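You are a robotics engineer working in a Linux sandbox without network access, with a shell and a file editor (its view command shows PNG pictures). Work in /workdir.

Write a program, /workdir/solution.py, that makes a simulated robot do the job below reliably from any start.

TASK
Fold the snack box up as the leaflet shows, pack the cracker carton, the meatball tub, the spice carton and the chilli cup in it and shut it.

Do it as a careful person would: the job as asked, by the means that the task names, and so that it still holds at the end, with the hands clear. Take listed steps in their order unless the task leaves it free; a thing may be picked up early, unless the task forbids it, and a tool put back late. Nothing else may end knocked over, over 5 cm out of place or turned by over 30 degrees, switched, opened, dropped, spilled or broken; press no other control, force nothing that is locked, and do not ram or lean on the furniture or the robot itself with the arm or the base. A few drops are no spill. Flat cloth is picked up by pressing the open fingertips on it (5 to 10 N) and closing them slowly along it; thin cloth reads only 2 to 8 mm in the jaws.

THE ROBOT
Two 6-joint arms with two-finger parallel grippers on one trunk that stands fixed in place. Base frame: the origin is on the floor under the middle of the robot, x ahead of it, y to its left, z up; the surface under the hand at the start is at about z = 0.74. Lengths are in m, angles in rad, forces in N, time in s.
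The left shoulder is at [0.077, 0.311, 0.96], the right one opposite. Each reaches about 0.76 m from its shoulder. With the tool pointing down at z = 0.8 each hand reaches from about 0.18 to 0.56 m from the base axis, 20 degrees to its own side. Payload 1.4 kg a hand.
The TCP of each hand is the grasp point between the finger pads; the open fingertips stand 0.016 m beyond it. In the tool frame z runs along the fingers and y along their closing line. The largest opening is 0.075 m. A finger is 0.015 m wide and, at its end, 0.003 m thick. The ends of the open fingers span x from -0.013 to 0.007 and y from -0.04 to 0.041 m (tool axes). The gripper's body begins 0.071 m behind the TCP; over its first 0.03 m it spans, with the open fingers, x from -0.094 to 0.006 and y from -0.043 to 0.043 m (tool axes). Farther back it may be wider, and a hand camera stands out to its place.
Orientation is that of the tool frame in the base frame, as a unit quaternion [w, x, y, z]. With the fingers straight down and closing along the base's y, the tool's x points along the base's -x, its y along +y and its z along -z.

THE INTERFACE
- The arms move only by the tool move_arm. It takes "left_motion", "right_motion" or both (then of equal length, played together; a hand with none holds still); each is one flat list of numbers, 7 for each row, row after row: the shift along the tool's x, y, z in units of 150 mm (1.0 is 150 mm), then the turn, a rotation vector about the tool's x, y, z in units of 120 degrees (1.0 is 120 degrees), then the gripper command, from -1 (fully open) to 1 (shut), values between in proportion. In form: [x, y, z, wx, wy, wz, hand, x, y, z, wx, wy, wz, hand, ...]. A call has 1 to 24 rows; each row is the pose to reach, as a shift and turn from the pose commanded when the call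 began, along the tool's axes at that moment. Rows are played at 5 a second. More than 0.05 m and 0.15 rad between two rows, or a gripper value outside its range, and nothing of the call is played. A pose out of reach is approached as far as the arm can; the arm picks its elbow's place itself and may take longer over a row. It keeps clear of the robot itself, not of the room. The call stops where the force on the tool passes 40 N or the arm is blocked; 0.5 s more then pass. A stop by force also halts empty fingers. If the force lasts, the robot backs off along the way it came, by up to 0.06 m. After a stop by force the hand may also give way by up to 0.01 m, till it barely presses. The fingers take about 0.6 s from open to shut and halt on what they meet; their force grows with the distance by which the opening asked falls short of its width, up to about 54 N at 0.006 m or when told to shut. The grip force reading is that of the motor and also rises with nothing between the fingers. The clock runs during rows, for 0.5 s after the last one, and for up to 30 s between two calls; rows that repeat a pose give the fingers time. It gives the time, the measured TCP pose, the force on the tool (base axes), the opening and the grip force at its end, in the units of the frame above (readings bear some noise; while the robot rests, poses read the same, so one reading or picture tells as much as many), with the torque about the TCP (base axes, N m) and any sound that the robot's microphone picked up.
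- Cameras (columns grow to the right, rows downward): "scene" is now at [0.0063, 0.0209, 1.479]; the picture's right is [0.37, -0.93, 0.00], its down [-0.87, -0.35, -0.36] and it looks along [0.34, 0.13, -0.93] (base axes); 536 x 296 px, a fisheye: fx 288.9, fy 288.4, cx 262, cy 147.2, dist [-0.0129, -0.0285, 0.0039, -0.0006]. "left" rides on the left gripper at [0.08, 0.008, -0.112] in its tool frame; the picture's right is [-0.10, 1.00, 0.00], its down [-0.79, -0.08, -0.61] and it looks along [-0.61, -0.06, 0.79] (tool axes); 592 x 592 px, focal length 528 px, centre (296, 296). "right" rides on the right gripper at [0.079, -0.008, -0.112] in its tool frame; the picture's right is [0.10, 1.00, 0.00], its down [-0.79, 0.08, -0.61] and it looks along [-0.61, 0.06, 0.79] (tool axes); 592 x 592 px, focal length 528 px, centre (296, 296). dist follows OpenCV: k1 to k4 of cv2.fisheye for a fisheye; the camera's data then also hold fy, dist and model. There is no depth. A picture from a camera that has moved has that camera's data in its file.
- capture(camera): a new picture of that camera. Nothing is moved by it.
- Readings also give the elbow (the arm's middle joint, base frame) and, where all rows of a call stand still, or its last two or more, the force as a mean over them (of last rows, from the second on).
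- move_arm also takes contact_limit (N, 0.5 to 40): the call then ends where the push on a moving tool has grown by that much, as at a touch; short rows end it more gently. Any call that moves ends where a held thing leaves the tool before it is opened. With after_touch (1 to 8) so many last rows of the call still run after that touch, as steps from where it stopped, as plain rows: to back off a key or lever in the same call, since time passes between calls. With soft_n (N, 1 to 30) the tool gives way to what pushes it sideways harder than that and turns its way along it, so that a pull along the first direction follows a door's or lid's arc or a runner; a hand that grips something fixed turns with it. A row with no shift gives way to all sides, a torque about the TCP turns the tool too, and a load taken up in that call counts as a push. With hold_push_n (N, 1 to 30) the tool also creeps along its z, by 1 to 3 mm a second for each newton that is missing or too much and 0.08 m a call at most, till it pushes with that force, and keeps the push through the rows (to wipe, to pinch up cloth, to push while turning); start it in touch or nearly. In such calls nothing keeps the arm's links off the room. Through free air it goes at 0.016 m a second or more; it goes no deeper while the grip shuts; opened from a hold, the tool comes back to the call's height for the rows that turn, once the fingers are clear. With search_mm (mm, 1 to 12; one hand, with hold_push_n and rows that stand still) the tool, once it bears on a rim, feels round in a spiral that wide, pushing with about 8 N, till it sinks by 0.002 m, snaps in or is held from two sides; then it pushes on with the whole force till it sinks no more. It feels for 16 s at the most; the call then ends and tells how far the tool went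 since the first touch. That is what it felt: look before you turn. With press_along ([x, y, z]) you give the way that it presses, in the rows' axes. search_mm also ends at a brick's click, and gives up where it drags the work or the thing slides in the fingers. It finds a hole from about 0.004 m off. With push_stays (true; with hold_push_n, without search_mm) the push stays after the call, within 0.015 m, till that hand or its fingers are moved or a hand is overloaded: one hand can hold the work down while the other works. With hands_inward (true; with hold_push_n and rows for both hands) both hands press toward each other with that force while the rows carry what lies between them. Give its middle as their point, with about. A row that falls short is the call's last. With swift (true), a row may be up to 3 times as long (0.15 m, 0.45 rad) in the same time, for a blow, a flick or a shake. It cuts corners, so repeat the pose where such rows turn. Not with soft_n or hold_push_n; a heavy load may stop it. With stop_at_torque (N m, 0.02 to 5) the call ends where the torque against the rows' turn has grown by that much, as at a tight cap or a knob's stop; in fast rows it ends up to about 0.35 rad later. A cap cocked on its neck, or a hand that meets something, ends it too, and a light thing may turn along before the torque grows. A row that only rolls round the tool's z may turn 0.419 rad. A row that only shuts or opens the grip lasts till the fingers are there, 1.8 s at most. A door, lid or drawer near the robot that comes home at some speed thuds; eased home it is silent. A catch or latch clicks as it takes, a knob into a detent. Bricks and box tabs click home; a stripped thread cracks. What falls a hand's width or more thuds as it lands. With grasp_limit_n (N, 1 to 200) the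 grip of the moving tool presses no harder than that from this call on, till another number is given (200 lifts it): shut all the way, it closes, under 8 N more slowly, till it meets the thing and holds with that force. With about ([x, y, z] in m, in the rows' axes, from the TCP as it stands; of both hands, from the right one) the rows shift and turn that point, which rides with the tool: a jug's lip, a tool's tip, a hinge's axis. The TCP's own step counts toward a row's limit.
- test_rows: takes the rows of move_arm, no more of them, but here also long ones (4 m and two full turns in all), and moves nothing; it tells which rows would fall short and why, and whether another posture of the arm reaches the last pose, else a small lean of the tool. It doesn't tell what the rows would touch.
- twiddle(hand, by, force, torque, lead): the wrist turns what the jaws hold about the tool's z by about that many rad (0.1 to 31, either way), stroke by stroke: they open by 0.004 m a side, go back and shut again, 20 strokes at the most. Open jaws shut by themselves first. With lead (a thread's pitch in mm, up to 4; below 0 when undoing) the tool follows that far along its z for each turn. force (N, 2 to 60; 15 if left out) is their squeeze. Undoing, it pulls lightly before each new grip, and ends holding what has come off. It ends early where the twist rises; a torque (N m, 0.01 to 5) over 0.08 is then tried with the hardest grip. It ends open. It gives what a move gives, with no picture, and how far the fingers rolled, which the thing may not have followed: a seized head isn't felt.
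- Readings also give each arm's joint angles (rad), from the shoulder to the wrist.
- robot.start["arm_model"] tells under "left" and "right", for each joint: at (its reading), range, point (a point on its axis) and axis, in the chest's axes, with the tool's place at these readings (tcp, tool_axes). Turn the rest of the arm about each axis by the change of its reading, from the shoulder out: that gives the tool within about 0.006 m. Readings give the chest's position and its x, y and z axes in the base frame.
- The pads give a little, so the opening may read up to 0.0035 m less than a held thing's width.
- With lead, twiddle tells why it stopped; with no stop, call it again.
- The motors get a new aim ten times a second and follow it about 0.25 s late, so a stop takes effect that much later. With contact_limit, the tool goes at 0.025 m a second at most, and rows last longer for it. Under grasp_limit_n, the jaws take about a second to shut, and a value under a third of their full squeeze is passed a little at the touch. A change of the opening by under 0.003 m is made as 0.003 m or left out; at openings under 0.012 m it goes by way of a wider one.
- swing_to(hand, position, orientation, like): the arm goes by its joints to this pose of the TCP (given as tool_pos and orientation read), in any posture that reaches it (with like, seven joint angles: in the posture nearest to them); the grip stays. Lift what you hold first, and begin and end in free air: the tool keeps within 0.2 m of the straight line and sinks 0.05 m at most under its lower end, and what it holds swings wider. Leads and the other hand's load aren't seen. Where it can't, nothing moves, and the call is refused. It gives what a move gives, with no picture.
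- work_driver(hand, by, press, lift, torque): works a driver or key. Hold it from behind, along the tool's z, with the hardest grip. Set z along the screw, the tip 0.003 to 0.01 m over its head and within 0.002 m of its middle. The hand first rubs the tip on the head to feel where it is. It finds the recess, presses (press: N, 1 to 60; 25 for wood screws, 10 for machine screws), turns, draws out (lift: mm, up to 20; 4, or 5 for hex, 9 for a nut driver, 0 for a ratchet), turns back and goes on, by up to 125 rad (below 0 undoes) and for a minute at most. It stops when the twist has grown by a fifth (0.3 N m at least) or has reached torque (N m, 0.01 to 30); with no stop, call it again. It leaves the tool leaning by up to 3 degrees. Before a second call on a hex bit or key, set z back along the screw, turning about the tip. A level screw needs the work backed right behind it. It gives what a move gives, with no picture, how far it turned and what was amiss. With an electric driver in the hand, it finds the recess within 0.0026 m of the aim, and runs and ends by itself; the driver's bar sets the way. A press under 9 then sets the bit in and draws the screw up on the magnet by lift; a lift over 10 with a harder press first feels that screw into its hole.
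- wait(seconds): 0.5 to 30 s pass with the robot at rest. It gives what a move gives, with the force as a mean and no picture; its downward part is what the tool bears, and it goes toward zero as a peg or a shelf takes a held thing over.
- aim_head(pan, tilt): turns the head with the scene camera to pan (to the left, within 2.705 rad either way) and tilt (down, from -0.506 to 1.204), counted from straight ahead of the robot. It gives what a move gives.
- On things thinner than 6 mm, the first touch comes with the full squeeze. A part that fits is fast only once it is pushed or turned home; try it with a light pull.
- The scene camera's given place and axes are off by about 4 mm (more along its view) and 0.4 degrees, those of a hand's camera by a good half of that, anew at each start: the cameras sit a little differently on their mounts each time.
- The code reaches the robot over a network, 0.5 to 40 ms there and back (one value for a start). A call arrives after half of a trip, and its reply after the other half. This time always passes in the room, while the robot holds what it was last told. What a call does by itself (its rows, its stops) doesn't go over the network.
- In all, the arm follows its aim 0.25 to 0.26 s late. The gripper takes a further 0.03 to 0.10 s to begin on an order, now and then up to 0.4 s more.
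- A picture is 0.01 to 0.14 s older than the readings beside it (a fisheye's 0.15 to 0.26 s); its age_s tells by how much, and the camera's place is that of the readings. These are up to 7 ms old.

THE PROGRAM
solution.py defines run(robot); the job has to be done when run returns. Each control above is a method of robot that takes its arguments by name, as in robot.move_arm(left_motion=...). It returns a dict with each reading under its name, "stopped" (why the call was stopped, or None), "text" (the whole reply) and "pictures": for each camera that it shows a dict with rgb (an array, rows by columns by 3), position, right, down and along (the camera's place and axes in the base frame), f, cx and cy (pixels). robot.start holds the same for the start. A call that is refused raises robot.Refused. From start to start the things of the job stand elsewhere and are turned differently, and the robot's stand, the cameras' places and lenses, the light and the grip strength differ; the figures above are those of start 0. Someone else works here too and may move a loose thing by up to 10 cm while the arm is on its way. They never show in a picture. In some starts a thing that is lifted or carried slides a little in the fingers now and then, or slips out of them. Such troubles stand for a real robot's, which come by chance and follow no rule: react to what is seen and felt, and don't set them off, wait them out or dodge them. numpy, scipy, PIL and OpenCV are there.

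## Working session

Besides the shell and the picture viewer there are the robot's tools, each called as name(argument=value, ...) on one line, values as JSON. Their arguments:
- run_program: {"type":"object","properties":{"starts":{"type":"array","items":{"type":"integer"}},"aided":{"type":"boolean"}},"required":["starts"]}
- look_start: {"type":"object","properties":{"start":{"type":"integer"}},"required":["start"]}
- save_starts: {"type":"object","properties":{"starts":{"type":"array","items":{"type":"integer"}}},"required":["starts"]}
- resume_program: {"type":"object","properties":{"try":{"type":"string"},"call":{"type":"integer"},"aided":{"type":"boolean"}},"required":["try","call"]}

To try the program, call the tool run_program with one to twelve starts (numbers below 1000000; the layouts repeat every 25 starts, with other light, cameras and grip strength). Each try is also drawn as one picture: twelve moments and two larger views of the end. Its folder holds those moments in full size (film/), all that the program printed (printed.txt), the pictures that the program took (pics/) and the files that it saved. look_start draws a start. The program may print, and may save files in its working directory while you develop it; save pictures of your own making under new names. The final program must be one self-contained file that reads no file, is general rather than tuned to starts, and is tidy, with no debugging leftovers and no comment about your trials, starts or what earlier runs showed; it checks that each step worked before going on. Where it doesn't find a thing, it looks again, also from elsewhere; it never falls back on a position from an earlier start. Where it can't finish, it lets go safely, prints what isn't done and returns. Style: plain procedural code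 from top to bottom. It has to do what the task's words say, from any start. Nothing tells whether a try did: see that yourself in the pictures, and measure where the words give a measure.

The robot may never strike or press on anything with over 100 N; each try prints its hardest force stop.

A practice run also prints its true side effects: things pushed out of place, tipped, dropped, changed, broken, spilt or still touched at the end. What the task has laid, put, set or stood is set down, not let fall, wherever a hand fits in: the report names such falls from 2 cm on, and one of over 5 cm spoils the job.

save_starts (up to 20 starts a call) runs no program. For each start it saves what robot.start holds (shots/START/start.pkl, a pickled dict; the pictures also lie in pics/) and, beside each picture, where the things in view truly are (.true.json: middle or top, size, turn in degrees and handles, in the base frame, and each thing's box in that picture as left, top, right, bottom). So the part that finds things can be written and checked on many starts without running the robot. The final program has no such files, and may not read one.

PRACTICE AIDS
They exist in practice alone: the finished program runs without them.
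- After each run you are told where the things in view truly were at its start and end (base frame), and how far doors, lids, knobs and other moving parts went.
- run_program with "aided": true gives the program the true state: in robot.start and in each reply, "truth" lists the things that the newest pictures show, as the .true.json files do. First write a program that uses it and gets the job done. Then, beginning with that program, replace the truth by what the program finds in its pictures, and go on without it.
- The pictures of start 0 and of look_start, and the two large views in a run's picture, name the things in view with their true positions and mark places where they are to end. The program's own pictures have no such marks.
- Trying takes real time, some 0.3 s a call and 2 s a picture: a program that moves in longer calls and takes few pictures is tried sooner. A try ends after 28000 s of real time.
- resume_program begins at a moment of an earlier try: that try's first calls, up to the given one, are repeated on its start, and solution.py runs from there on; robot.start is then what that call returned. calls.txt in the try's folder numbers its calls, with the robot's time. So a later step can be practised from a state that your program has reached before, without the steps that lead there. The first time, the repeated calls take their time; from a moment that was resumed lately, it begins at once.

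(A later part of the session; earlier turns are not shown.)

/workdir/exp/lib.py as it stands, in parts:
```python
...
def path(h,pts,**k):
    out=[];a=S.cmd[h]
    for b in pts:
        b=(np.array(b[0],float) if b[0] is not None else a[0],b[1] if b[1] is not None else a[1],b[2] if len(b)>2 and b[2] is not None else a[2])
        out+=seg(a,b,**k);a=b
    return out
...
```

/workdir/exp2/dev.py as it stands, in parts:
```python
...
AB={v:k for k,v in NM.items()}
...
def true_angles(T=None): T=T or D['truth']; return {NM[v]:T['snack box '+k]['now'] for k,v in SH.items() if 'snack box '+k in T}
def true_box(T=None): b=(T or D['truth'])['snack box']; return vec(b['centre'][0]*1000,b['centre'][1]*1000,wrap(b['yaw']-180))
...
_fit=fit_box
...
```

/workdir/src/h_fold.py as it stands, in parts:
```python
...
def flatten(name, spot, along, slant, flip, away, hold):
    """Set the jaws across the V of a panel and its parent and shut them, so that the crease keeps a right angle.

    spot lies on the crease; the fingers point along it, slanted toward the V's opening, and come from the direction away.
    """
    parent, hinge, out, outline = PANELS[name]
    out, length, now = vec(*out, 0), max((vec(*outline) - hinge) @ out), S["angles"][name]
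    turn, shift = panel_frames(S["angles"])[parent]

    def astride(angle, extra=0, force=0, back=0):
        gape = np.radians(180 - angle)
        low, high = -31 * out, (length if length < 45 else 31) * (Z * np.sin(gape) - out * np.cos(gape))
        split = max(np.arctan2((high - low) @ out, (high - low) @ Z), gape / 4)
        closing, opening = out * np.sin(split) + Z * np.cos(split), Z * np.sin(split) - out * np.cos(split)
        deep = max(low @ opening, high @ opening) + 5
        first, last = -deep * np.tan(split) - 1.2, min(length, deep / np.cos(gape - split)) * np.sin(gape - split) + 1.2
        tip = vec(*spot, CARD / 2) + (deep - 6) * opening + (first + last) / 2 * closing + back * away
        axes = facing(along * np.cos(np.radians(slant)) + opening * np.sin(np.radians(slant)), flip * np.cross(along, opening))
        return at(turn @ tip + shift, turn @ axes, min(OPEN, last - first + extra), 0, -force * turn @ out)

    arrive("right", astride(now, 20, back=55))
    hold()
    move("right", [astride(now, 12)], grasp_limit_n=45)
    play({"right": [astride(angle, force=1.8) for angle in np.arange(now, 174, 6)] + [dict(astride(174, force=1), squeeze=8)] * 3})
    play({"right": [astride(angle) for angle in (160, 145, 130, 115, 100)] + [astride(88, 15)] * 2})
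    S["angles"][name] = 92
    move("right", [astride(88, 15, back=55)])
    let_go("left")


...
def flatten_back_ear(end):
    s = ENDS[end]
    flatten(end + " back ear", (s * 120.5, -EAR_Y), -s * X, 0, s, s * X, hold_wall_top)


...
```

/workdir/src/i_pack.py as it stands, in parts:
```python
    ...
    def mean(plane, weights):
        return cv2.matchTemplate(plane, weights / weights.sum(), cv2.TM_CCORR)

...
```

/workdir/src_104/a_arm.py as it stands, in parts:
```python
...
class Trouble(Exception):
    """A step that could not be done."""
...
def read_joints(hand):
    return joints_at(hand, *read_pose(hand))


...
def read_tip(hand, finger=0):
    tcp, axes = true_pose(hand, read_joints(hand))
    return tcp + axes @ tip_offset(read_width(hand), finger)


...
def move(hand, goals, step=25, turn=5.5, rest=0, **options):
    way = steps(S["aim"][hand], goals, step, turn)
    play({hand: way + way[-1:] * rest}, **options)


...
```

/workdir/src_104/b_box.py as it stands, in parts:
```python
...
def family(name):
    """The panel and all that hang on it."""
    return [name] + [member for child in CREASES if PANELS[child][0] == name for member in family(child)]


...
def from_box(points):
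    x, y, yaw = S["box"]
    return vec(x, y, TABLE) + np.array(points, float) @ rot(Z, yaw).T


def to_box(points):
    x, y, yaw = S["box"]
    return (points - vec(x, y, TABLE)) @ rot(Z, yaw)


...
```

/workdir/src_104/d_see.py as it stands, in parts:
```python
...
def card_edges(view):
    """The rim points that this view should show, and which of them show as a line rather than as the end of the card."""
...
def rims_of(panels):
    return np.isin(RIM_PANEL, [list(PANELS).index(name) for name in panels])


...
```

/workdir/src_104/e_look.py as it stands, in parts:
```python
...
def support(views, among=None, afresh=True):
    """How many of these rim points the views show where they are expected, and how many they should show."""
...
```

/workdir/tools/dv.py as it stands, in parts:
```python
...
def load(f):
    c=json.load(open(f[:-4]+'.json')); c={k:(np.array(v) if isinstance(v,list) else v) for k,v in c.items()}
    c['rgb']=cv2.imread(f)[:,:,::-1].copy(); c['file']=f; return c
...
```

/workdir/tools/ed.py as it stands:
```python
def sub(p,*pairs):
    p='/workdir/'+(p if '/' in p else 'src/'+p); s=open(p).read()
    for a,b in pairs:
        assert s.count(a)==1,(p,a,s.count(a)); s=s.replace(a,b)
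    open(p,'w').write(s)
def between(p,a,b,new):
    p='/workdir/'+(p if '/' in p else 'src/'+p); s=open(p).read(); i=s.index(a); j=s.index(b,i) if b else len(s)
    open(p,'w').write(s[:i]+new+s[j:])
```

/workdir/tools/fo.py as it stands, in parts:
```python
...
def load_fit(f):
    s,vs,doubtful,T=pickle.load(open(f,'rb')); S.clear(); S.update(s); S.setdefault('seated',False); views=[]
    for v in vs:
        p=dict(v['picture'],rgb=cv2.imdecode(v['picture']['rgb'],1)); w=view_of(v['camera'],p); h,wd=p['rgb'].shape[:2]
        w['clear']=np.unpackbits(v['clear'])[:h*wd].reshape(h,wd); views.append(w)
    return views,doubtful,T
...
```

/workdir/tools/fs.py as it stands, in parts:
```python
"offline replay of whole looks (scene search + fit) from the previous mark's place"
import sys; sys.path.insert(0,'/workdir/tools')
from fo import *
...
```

```bash
cd /workdir && python3 tools/lv.py 108 36 462 480 "Ebf,Sf" r;  python3 tools/lv.py 108 36 483 500 "Ebf,Sf" r; python3 tools/lv.py 108 36 520 535 "Ebf,Sf" r; echo; python3 tools/lv.py 108 35 428 445 "Ebf,Sf" r; grep -h "flatten_back_ear" runs/10[468]_*/log.txt | sed -E 's/.*(flatten_back_ear [a-z]+).*(Ebf=[0-9-]+ Ebn=[0-9-]+).*(box [^z]*).*/\1 \2 \3/' | sort | awk '{print $2,$3,$4,$6,$7,$8}' | paste -sd';' | cut -c1-2500
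```

```text
463 205>swing:110 |r 79 -65 87 (1 3 2) F -0.1 -0.3 -0.4 w74.9 g0 | Ebf=75 Sf=89 b 363 -211 0
465 205>swing:110 |r 79 -65 87 (1 3 2) F -0.1 -0.3 -0.5 w74.9 g0 | Ebf=75 Sf=89 b 363 -211 0
467 205>press:30 |r 79 -65 87 (1 3 2) F -0.1 -0.3 -0.5 w74.9 g0 | Ebf=75 Sf=89 b 363 -211 0
468 205>press:31 |r 79 -65 87 (1 3 2) F -0.1 -0.3 -0.6 w74.9 g0 | Ebf=75 Sf=89 b 363 -212 0
469 205>press:32 |r 79 -65 87 (1 3 2) F -0.1 -0.3 -0.6 w74.9 g0 | Ebf=75 Sf=89 b 363 -212 0
470 205>flatten:9 |r 77 -65 48 (-0 2 18) F 0.6 0.3 -7.3 w74.9 g0 | Ebf=75 Sf=89 b 363 -212 0
471 205>flatten:9 |r 97 -38 50 (7 10 19) F 1.1 0.6 -8.0 w0.0 g46 | Ebf=75 Sf=89 b 364 -212 0
472 205>flatten:9 |r 77 -62 32 (-0 2 2) F 0.1 -0.2 -0.7 w72.8 g0 | Ebf=50 Sf=92 b 364 -212 0
473 205>flatten:9 |r 78 -64 83 (0 0 -2) F 0.0 -0.3 0.1 w72.8 g0 | Ebf=58 Sf=92 b 364 -212 0
474 205>let_go:70 |r 78 -64 84 (1 0 -2) F 0.1 -0.3 -0.2 w72.8 g0 | Ebf=58 Sf=92 b 364 -213 0
475 205>let_go:74 |r 78 -64 84 (1 0 -2) F 0.0 -0.2 -0.2 w72.8 g0 | Ebf=58 Sf=92 b 364 -213 0
484 205>swing:110 |r 79 -70 85 (2 2 -0) F -0.5 -0.4 0.9 w72.8 g0 | Ebf=58 Sf=92 b 364 -213 0
486 205>swing:110 |r 79 -70 85 (2 2 -0) F -0.5 -0.4 1.0 w72.8 g0 | Ebf=58 Sf=92 b 364 -213 0
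488 205>press:30 |r 79 -70 85 (2 2 -0) F -0.5 -0.4 1.0 w72.8 g0 | Ebf=58 Sf=92 b 364 -213 0
489 205>press:31 |r 79 -70 85 (2 2 -0) F -0.5 -0.4 1.1 w72.8 g0 | Ebf=58 Sf=92 b 364 -213 0
490 205>press:32 |r 79 -70 85 (2 2 -0) F -0.5 -0.4 1.1 w72.8 g0 | Ebf=58 Sf=92 b 364 -213 0
491 205>flatten:9 |r 79 -71 48 (1 0 18) F 0.8 0.4 -7.9 w72.8 g0 | Ebf=58 Sf=89 b 364 -213 0
492 205>flatten:9 |r 93 -39 49 (4 9 19) F 1.4 0.6 -7.6 w0.0 g33 | Ebf=75 Sf=89 b 366 -213 1
493 205>flatten:9 |r 82 -59 47 (6 5 17) F 0.6 0.0 -8.2 w72.3 g0 | Ebf=75 Sf=89 b 377 -215 8
494 205>flatten:9 |r 75 -62 84 (1 2 -1) F -0.1 -0.2 0.2 w72.3 g0 | Ebf=75 Sf=89 b 377 -215 8
495 205>let_go:70 |r 75 -63 84 (1 1 -1) F -0.1 -0.2 0.1 w72.3 g0 | Ebf=75 Sf=89 b 377 -215 8
496 205>let_go:74 |r 75 -63 85 (1 1 -0) F -0.1 -0.1 -0.0 w72.3 g0 | Ebf=75 Sf=89 b 377 -215 8
521 205>swing:110 |r 79 -65 86 (2 2 1) F -0.3 -0.3 -0.2 w74.9 g0 | Ebf=75 Sf=90 b 365 -216 1
523 205>swing:110 |r 79 -65 86 (2 2 1) F -0.3 -0.3 -0.2 w74.9 g0 | Ebf=75 Sf=90 b 365 -216 1
525 205>press:30 |r 79 -66 86 (2 2 1) F -0.3 -0.3 -0.3 w74.9 g0 | Ebf=75 Sf=90 b 365 -216 1
526 205>press:31 |r 79 -66 86 (2 2 1) F -0.3 -0.3 -0.3 w74.9 g0 | Ebf=75 Sf=90 b 365 -216 1
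527 205>press:32 |r 79 -66 86 (2 2 1) F -0.3 -0.3 -0.3 w74.9 g0 | Ebf=75 Sf=90 b 365 -216 1
528 205>flatten:9 |r 77 -66 48 (-1 1 18) F 0.7 0.4 -7.3 w74.9 g0 | Ebf=75 Sf=89 b 365 -216 1
529 205>flatten:9 |r 94 -39 50 (4 9 19) F 1.3 0.6 -7.9 w0.0 g0 | Ebf=75 Sf=89 b 366 -216 1
530 205>flatten:9 |r 77 -62 32 (1 2 2) F -0.1 -0.3 -0.3 w72.5 g0 | Ebf=46 Sf=90 b 365 -216 1
531 205>flatten:9 |r 77 -62 84 (0 2 -2) F -0.0 -0.3 0.5 w72.5 g0 | Ebf=58 Sf=90 b 365 -216 1
532 205>let_go:70 |r 77 -62 84 (0 2 -2) F -0.1 -0.3 0.5 w72.5 g0 | Ebf=58 Sf=90 b 365 -216 1
533 205>let_go:74 |r 77 -62 84 (1 2 -2) F -0.0 -0.3 0.4 w72.5 g0 | Ebf=58 Sf=90 b 364 -214 1

429 205>swing:110 |r 83 -65 84 (4 2 -2) F -0.5 -0.4 1.0 w74.9 g0 | Ebf=74 Sf=89 b 374 -211 1
431 205>swing:110 |r 83 -65 84 (4 2 -2) F -0.5 -0.5 1.1 w74.9 g0 | Ebf=74 Sf=89 b 374 -211 1
433 205>press:30 |r 83 -65 84 (4 2 -2) F -0.6 -0.5 1.0 w74.9 g0 | Ebf=74 Sf=89 b 374 -211 1
434 205>press:31 |r 83 -65 84 (4 3 -2) F -0.5 -0.5 1.0 w74.9 g0 | Ebf=74 Sf=89 b 374 -213 1
435 205>press:32 |r 83 -65 84 (4 3 -2) F -0.5 -0.5 1.0 w74.9 g0 | Ebf=74 Sf=89 b 374 -213 1
436 205>flatten:9 |r 77 -66 31 (-1 1 0) F 0.2 0.2 -0.3 w74.9 g0 | Ebf=74 Sf=92 b 374 -213 1
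437 205>flatten:9 |r 88 -41 30 (-3 7 -1) F -0.1 -0.7 1.4 w8.4 g42 | Ebf=172 Sf=89 b 372 -215 0
438 205>flatten:9 |r 78 -64 31 (1 -0 0) F 0.0 0.2 -0.5 w72.8 g0 | Ebf=93 Sf=89 b 372 -215 0
439 205>flatten:9 |r 79 -64 85 (1 0 -1) F -0.0 -0.0 -0.2 w72.8 g0 | Ebf=93 Sf=89 b 372 -215 0
440 205>let_go:70 |r 80 -63 85 (1 1 -1) F -0.1 -0.0 -0.0 w72.8 g0 | Ebf=93 Sf=89 b 372 -215 -1
441 205>let_go:74 |r 80 -63 85 (1 1 -1) F -0.1 -0.0 -0.2 w72.8 g0 | Ebf=93 Sf=89 b 372 -214 -1
far Ebf=57 Ebn=-2 358 -192 y1;far Ebf=57 Ebn=-2 358 -193 y1;far Ebf=57 Ebn=-2 358 -194 y1;far Ebf=58 Ebn=-1 364 -213 y0;far Ebf=58 Ebn=-1 364 -214 y1;far Ebf=58 Ebn=-1 364 -216 y1;far Ebf=75 Ebn=-1 377 -215 y8;far Ebf=92 Ebn=-1 371 -211 y0;far Ebf=92 Ebn=-1 373 -205 y2;far Ebf=92 Ebn=-1 373 -216 y0;far Ebf=92 Ebn=-2 374 -212 y1;far Ebf=92 Ebn=-2 380 -198 y1;far Ebf=92 Ebn=-4 370 -203 y0;far Ebf=92 Ebn=-5 372 -215 y1;far Ebf=93 Ebn=-1 372 -214 y-1;far Ebf=93 Ebn=-2 355 -191 y0;far Ebf=93 Ebn=-2 370 -202 y-1;far Ebf=93 Ebn=-4 376 -201 y0;near Ebf=92 Ebn=92 376 -210 y2;near Ebf=92 Ebn=92 384 -201 y2;near Ebf=92 Ebn=93 371 -209 y-1;near Ebf=92 Ebn=93 373 -222 y0;near Ebf=92 Ebn=93 375 -214 y1;near Ebf=92 Ebn=93 377 -222 y1;near Ebf=92 Ebn=93 379 -216 y3;near Ebf=93 Ebn=92 380 -207 y1;near Ebf=93 Ebn=93 354 -188 y2;near Ebf=93 Ebn=93 372 -206 y-1;near Ebf=93 Ebn=93 379 -222 y1
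```

```bash
cd /workdir && cat > tmp/q1.py <<'EOF'
import sys,pickle,glob,os; os.environ['DRY']='1'; sys.path[:0]=['/workdir/exp2']
from dev import *
for d in sorted(glob.glob('/workdir/runs/10[468]_*')):
    L=pickle.load(open(d+'/log.pkl','rb')); M=pickle.load(open(d+'/marks.pkl','rb'))
    prev=None
    for e in L:
        w=e['where']
        if 'flatten_back_ear' in w and w.split('>')[-1].startswith('flatten:') and 'hands' in e and prev is not None and 'press' in prev['where']:
            s=M[max(k for k in M if k<e['n'])][0]; A=true_angles(e['truth']); tb=true_box(e['truth'])
            h=e['hands']['right']; 
            if h[0][0]<0: prev=e; continue
            S.update(s); P=[from_box(x) for x in h[:3]]; S['box']=tb+s['gauge']; Q=[to_box(p) for p in P]
            S['reply']=e; q=read_joints('right')
            print(d[-11:],e['n'],'z%.0f'%h[0][2],'f+',Q[1][:2],'f-',Q[2][:2],'w%.1f'%h[3],'Ebf %.0f/%.0f'%(A['far back ear'],s['angles']['far back ear']),'Sf %.0f/%.0f'%(A['far side'],s['angles']['far side']),'box',tb,'q',np.degrees(q[3:]).round(), 'gauge',s['gauge'])
        if 'hands' in e: prev=e
EOF
python3 tmp/q1.py
```

```text
/104_start1 454 z33 f+ [102.9 -39.2] f- [ 56.8 -98.4] w75.1 Ebf 76/76 Sf 89/88 box [ 375. -210.    1.] q [56. 89. 35.] gauge [-0.4  3.4  0.2]
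106_start15 445 z32 f+ [102.1 -37.8] f- [ 55.8 -96.8] w75.0 Ebf 76/75 Sf 89/88 box [ 376. -202.    3.] q [51. 88. 36.] gauge [ 1.1 -6.3 -0.2]
106_start18 569 z31 f+ [101.4 -37.4] f- [ 56.3 -97.4] w75.0 Ebf 75/75 Sf 89/89 box [ 380. -203.    1.] q [54. 93. 37.] gauge [-8.3 -1.5 -0.7]
/106_start5 440 z31 f+ [101.9 -37.2] f- [ 55.7 -96.5] w75.1 Ebf 75/76 Sf 92/88 box [ 371. -209.    0.] q [50. 91. 37.] gauge [ 3.2 -0.2 -0.2]
/106_start8 443 z32 f+ [102.3 -37.3] f- [ 56.6 -96.5] w74.8 Ebf 75/76 Sf 89/88 box [ 373. -199.    0.] q [45. 88. 41.] gauge [ 1.1 -4.3 -0.7]
/106_start9 440 z35 f+ [101.1 -38.5] f- [ 55.6 -98.2] w75.0 Ebf 75/75 Sf 92/89 box [ 373. -212.    1.] q [51. 87. 36.] gauge [-3.3  7.   0.1]
108_start28 477 z49 f+ [101.  -37.2] f- [ 55.9 -96.9] w74.8 Ebf 74/73 Sf 89/89 box [ 357. -190.    0.] q [51. 90. 39.] gauge [-2.1 -8.6  0.3]
108_start28 498 z48 f+ [100.2 -39. ] f- [  63.5 -104.2] w74.8 Ebf 57/57 Sf 89/90 box [ 358. -193.    1.] q [51. 90. 30.] gauge [-2.1 -8.6  0.3]
108_start28 519 z48 f+ [100.4 -39. ] f- [  64.  -104.4] w74.8 Ebf 57/58 Sf 89/91 box [ 358. -194.    1.] q [48. 90. 30.] gauge [-2.1 -8.6  0.3]
108_start28 540 z34 f+ [ 98.7 -40.7] f- [  62.1 -106.2] w75.0 Ebf 57/57 Sf 92/91 box [ 358. -191.    1.] q [46. 90. 30.] gauge [-2.1 -8.6  0.3]
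108_start31 446 z32 f+ [104.2 -37.3] f- [ 58.9 -97.1] w75.0 Ebf 76/76 Sf 89/88 box [ 382. -195.    1.] q [49. 88. 40.] gauge [-2.7 -8.5 -0.3]
108_start34 445 z32 f+ [102.8 -38.8] f- [ 56.9 -98.1] w75.0 Ebf 76/75 Sf 89/88 box [ 374. -204.    1.] q [51. 87. 37.] gauge [ 1.7 -1.6  0.8]
108_start35 436 z31 f+ [100.3 -35. ] f- [ 55.5 -95. ] w74.9 Ebf 74/75 Sf 92/89 box [ 374. -213.    1.] q [52. 91. 38.] gauge [-0.9  5.4 -0.8]
108_start36 470 z48 f+ [100.5 -33.9] f- [ 56.2 -94.2] w74.9 Ebf 75/74 Sf 89/90 box [ 363. -212.    0.] q [48. 90. 39.] gauge [-1.4  3.7 -0.3]
108_start36 491 z48 f+ [ 97.2 -38.9] f- [  62.3 -102.8] w72.8 Ebf 58/58 Sf 89/92 box [ 364. -213.    0.] q [46. 90. 31.] gauge [-1.4  3.7 -0.3]
108_start36 528 z48 f+ [ 99.9 -36.9] f- [ 55.2 -97. ] w74.9 Ebf 75/74 Sf 89/90 box [ 365. -216.    1.] q [48. 90. 38.] gauge [-1.4  3.7 -0.3]
108_start36 549 z48 f+ [ 98.3 -38.1] f- [  63.7 -101.8] w72.5 Ebf 58/58 Sf 89/90 box [ 364. -214.    1.] q [50. 90. 30.] gauge [-1.4  3.7 -0.3]
108_start48 449 z32 f+ [102.7 -38.9] f- [ 56.2 -97.7] w75.0 Ebf 75/76 Sf 89/88 box [ 375. -212.    1.] q [49. 92. 38.] gauge [-3.6  3.2 -0.3]
```

```bash
cd /workdir && cat > tmp/e1.py <<'EOF'
import sys; sys.path.insert(0,'/workdir/tools')
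from ed import *
sub('h_fold.py',('''    move("right", [astride(now, 12)], grasp_limit_n=45)
''','''    move("right", [astride(now, 12)], step=15, grasp_limit_n=45)
    if np.linalg.norm(read_tip("right") - astride(now)["tip"]) > 13:
        raise Trouble("the jaws do not get across the " + name)
'''),('-s * X, 0, s, s * X, hold_wall_top)','-s * X, 0, s, vec(s, -0.27, -0.35), hold_wall_top)'))
EOF
python3 tmp/e1.py; cat tools/fs.py; cat tools/mv.py | head -30; ls runs/108_start35/fit*.pkl | tail -6
```

```text
"offline replay of whole looks (scene search + fit) from the previous mark's place"
import sys; sys.path.insert(0,'/workdir/tools')
from fo import *
for run in sys.argv[1].split(','):
  M=pickle.load(open(f'/workdir/runs/{run}/marks.pkl','rb')); fs=sorted(glob.glob(f'/workdir/runs/{run}/fit*.pkl'),key=lambda f:int(f.split('fit')[1][:-4])); done=set()
  for f in fs[::-1]:
    n=int(f.split('fit')[1][:-4]); k=max(k for k in M if k<n)
    if k in done or n<int(sys.argv[2]): continue
    done.add(k); views,doubtful,T=load_fit(f); A=true_angles(T); t=time.time()
    moved=np.linalg.norm((true_box(T)-true_box(M[k][2]))[:2])
    S['box']=M[k][0]['box'].copy() ; before=M[k][0]['angles']; S['angles']={n:S['angles'][n] if n not in('lid','back wall','flap') else before[n] for n in before}
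    place_box(views[0],[S['angles']],lid_folds()*('lid' not in steady(doubtful)))
    e1=S['box']-true_box(T)-S['gauge']; l1=[round(S['angles'][n]-A[n]) for n in('back wall','lid')]; t1=time.time()-t
    ok=dev._fit(views,doubtful); err={AB[n]:round(S['angles'][n]-A[n]) for n in A if abs(S['angles'][n]-A[n])>3}
    print(run,n,len(views),'true',[round(A[n]) for n in('back wall','lid','flap')],'mv%.0f'%moved,e1,l1,ok,S['box']-true_box(T)-S['gauge'],err or '','%.0f+%.0fs'%(t1,time.time()-t-t1))
"mv.py run : when did board, leaflet or goods move"
import sys,pickle,glob,numpy as np
for d in sorted(glob.glob(f'/workdir/runs/{sys.argv[1]}_start*')):
    L=pickle.load(open(d+'/log.pkl','rb')); was={}; o=[]
    for e in L:
        for k,t in e['truth'].items():
            if k.split()[-1] in('board','leaflet','carton','tub','cup'):
                p=np.array([*(1000*np.array(t['centre'][:2])),t['yaw']]); d_=p-was.setdefault(k,p); d_[2]=(d_[2]+180)%360-180
                if (abs(d_)>(3,3,2.5)).any():
                    was[k]=p
                    if not(k.split()[-1] in('carton','tub','cup') and ('pack' in e['where'] or 'shut' in e['where'])): o.append('%d %s %s %s'%(e['n'],k[-7:],d_.round().astype(int),'>'.join(e['where'].split('>')[-3:])))
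    print(d.split('_')[-1],' | '.join(o[:int(sys.argv[2]) if len(sys.argv)>2 else 6]))
runs/108_start35/fit615.pkl
runs/108_start35/fit633.pkl
runs/108_start35/fit663.pkl
runs/108_start35/fit672.pkl
runs/108_start35/fit678.pkl
runs/108_start35/fit685.pkl
```

```bash
cd /workdir && cat tools/fo.py; cat > tmp/q2.py <<'EOF'
import sys; sys.path.insert(0,'/workdir/tools')
from fo import *
f=sys.argv[1]; views,doubtful,T=load_fit(f); A=true_angles(T)
ok=dev._fit(views,doubtful); print(ok,doubtful,S['box']-true_box(T)-S['gauge'],{AB[n]:round(S['angles'][n]-A[n]) for n in A if abs(S['angles'][n]-A[n])>1.5})
ims=[]
for v in views:
    print(v['camera'],support([v]),[support([v],rims_of(family(n))&RIM_CUT,False) for n in doubtful])
    rims,flat,pixels,normals,line=card_edges(v); found=v['support'][1]; im=np.uint8(v['lens']['rgb'][...,::-1]).copy()
    k=2 if v['camera']=='scene' else 1
    im=cv2.resize(im,None,fx=k,fy=k); m=rims_of(family(doubtful[0]))[rims]
    for p,fo,l,mm in zip(pixels,found,line,m):
        if mm or not fo: cv2.circle(im,tuple(np.int32(p*k)),2 if mm else 1,((255,255,0) if l else (0,255,0)) if fo else ((255,0,255) if l else (0,0,255)),-1)
    c=np.int32(k*pixels[m].mean(0)) if m.any() else np.int32(k*pixels.mean(0)); im=cv2.copyMakeBorder(im,150,150,150,150,0)
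    ims.append(im[c[1]:c[1]+300,c[0]:c[0]+300])
ims+=[ims[0]*0]*(-len(ims)%5)
cv2.imwrite('/workdir/tmp/a.png',np.vstack([np.hstack(ims[i:i+5]) for i in range(0,len(ims),5)]))
EOF
python3 tmp/q2.py runs/108_start35/fit685.pkl
```

```text
"offline replay of recorded fits"
import sys,os; os.environ['DRY']='1'; sys.path[:0]=['/workdir/exp2','/workdir/tools']
import dev
from dev import *
from dv import grid,save
dev.clear_of_arms=lambda v,size:None
def load_fit(f):
    s,vs,doubtful,T=pickle.load(open(f,'rb')); S.clear(); S.update(s); S.setdefault('seated',False); views=[]
    for v in vs:
        p=dict(v['picture'],rgb=cv2.imdecode(v['picture']['rgb'],1)); w=view_of(v['camera'],p); h,wd=p['rgb'].shape[:2]
        w['clear']=np.unpackbits(v['clear'])[:h*wd].reshape(h,wd); views.append(w)
    return views,doubtful,T
def draw(view,reach=3,size=500):
    im=np.clip(view['rgb']*(0.6+0.4*view['clear'][...,None]),0,255); im=(255*(im/255)**0.7).astype(np.uint8)
    n,f,p,nn,dk=card_edges(view); sp,ok=find_edges(view,p,nn,dk,reach if view['camera']!='scene' else 1.5)
    o=np.zeros(2); w=592
    if view['camera']=='scene':
        w=200; o=np.clip(project(view,from_box([0,-60,0]))-w/2,0,[536-w,296-w]).astype(int); im=im[o[1]:o[1]+w,o[0]:o[0]+w]
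    k=size/w; im=cv2.resize(im,(size,size),interpolation=cv2.INTER_CUBIC if k>1 else cv2.INTER_AREA)
    for q,g,l in zip(p,ok,dk): cv2.circle(im,tuple(np.int32(16*((q-o+.5)*k-.5))),16,((0,255,255) if l else (0,255,0)) if g else (255,0,0),-1,cv2.LINE_AA,4)
    return im
def to_truth(T):
    S['angles'].update(true_angles(T)); S['box']=true_box(T)+S['gauge']
if __name__=='__main__':
    for f in sorted(sum([glob.glob('/workdir/runs/'+a+'.pkl') for a in sys.argv[1:]],[])):
        views,doubtful,T=load_fit(f); doubtful=['front wall','wall top','inner wall'] if 'inner wall' in doubtful else doubtful; t=time.time(); A=true_angles(T); pri={AB[n]:'%.0f/%.0f'%(S['angles'][n],A[n]) for n in doubtful}; ok=dev._fit(views,doubtful)
        err={AB[n]:round(S['angles'][n]-A[n]) for n in A if abs(S['angles'][n]-A[n])>3}
        print(f[14:-4],len(views),pri,ok,S['box']-true_box(T)-S['gauge'],err or '','%.1fs'%(time.time()-t))
False ['near wing'] [ 1.8   -1.075  0.548] {'WT': -2, 'IW': 2, 'BW': -3, 'L': 2, 'LF': 2, 'Wn': 96}
scene (332, 416) [(1, 3)]
right (201, 240) [(6, 19)]
right (230, 273) [(0, 0)]
left (226, 347) [(0, 0)]
left (165, 220) [(3, 9)]
right (182, 230) [(0, 0)]
right (309, 370) [(5, 31)]
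left (220, 283) [(0, 0)]
left (233, 256) [(0, 0)]
```

View /workdir/tmp/a.png

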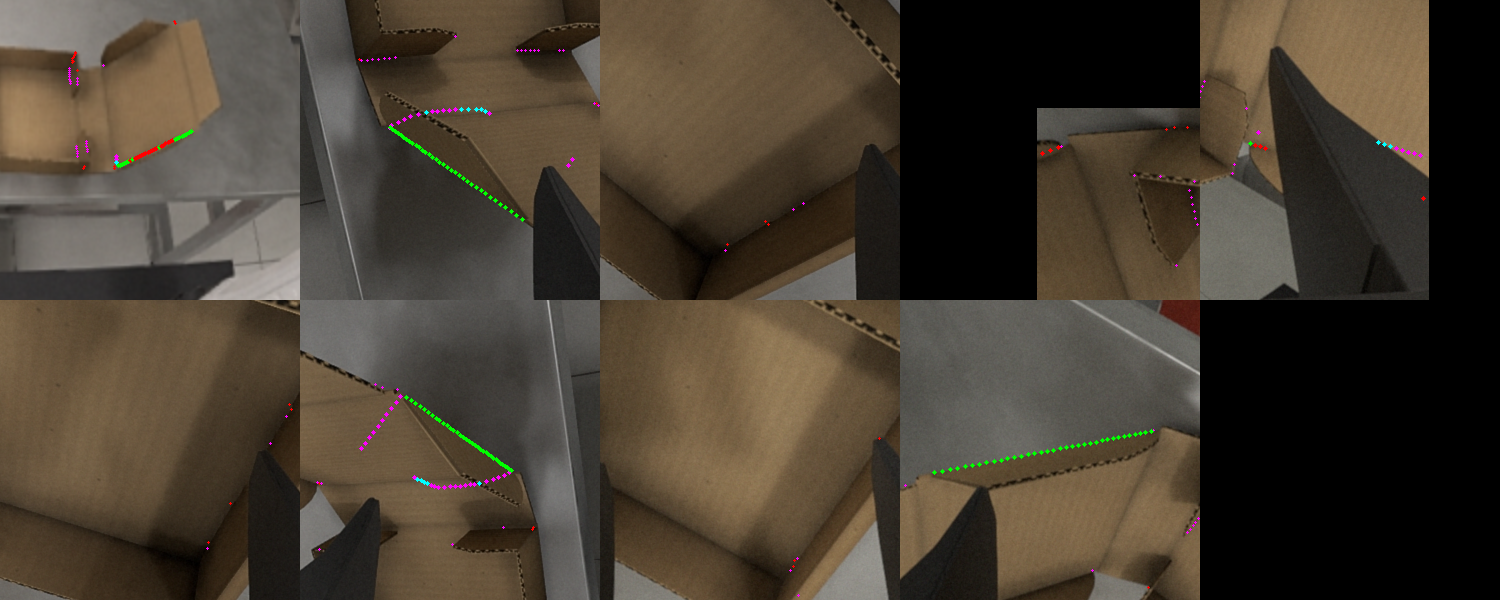

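```bash
cd /workdir && sed -i 's/^ims=\[\]/if len(sys.argv)>2:\n    for a in range(30,165,12): S["angles"][doubtful[0]]=a; print(a,support(views),support(views,rims_of(family(doubtful[0]))\&RIM_CUT,False),end=";")\n    S["angles"][doubtful[0]]=A[doubtful[0]]\nims=[]/' tmp/q2.py && python3 tmp/q2.py runs/108_start35/fit685.pkl 1; python3 - <<'EOF'
import pickle
for n in (663,672,678,685):
    s=pickle.load(open(f'/workdir/runs/108_start35/fit{n}.pkl','rb'))[0]; print(n,{k:round(v) for k,v in s['angles'].items() if k in('near wing','lid','back wall','flap')})
EOF
```

```text
False ['near wing'] [ 1.8   -1.075  0.548] {'WT': -2, 'IW': 2, 'BW': -3, 'L': 2, 'LF': 2, 'Wn': 96}
30 (1984, 2611) (16, 180);42 (2025, 2696) (36, 178);54 (2093, 2717) (87, 160);66 (2059, 2707) (31, 146);78 (2124, 2741) (34, 177);90 (2124, 2743) (23, 178);102 (2125, 2747) (25, 179);114 (2124, 2746) (24, 176);126 (2110, 2748) (17, 177);138 (2102, 2748) (13, 177);150 (2099, 2635) (15, 62);162 (2087, 2618) (6, 46);scene (342, 430) [(17, 18)]
right (187, 262) [(23, 42)]
right (230, 273) [(0, 0)]
left (230, 350) [(4, 6)]
left (170, 215) [(9, 9)]
right (182, 230) [(0, 0)]
right (310, 377) [(25, 42)]
left (220, 283) [(0, 0)]
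left (236, 298) [(24, 43)]
663 {'back wall': 14, 'lid': 48, 'flap': -3, 'near wing': 59}
672 {'back wall': 18, 'lid': 43, 'flap': -2, 'near wing': 163}
678 {'back wall': 19, 'lid': 41, 'flap': -1, 'near wing': 152}
685 {'back wall': 20, 'lid': 41, 'flap': 0, 'near wing': 152}
```

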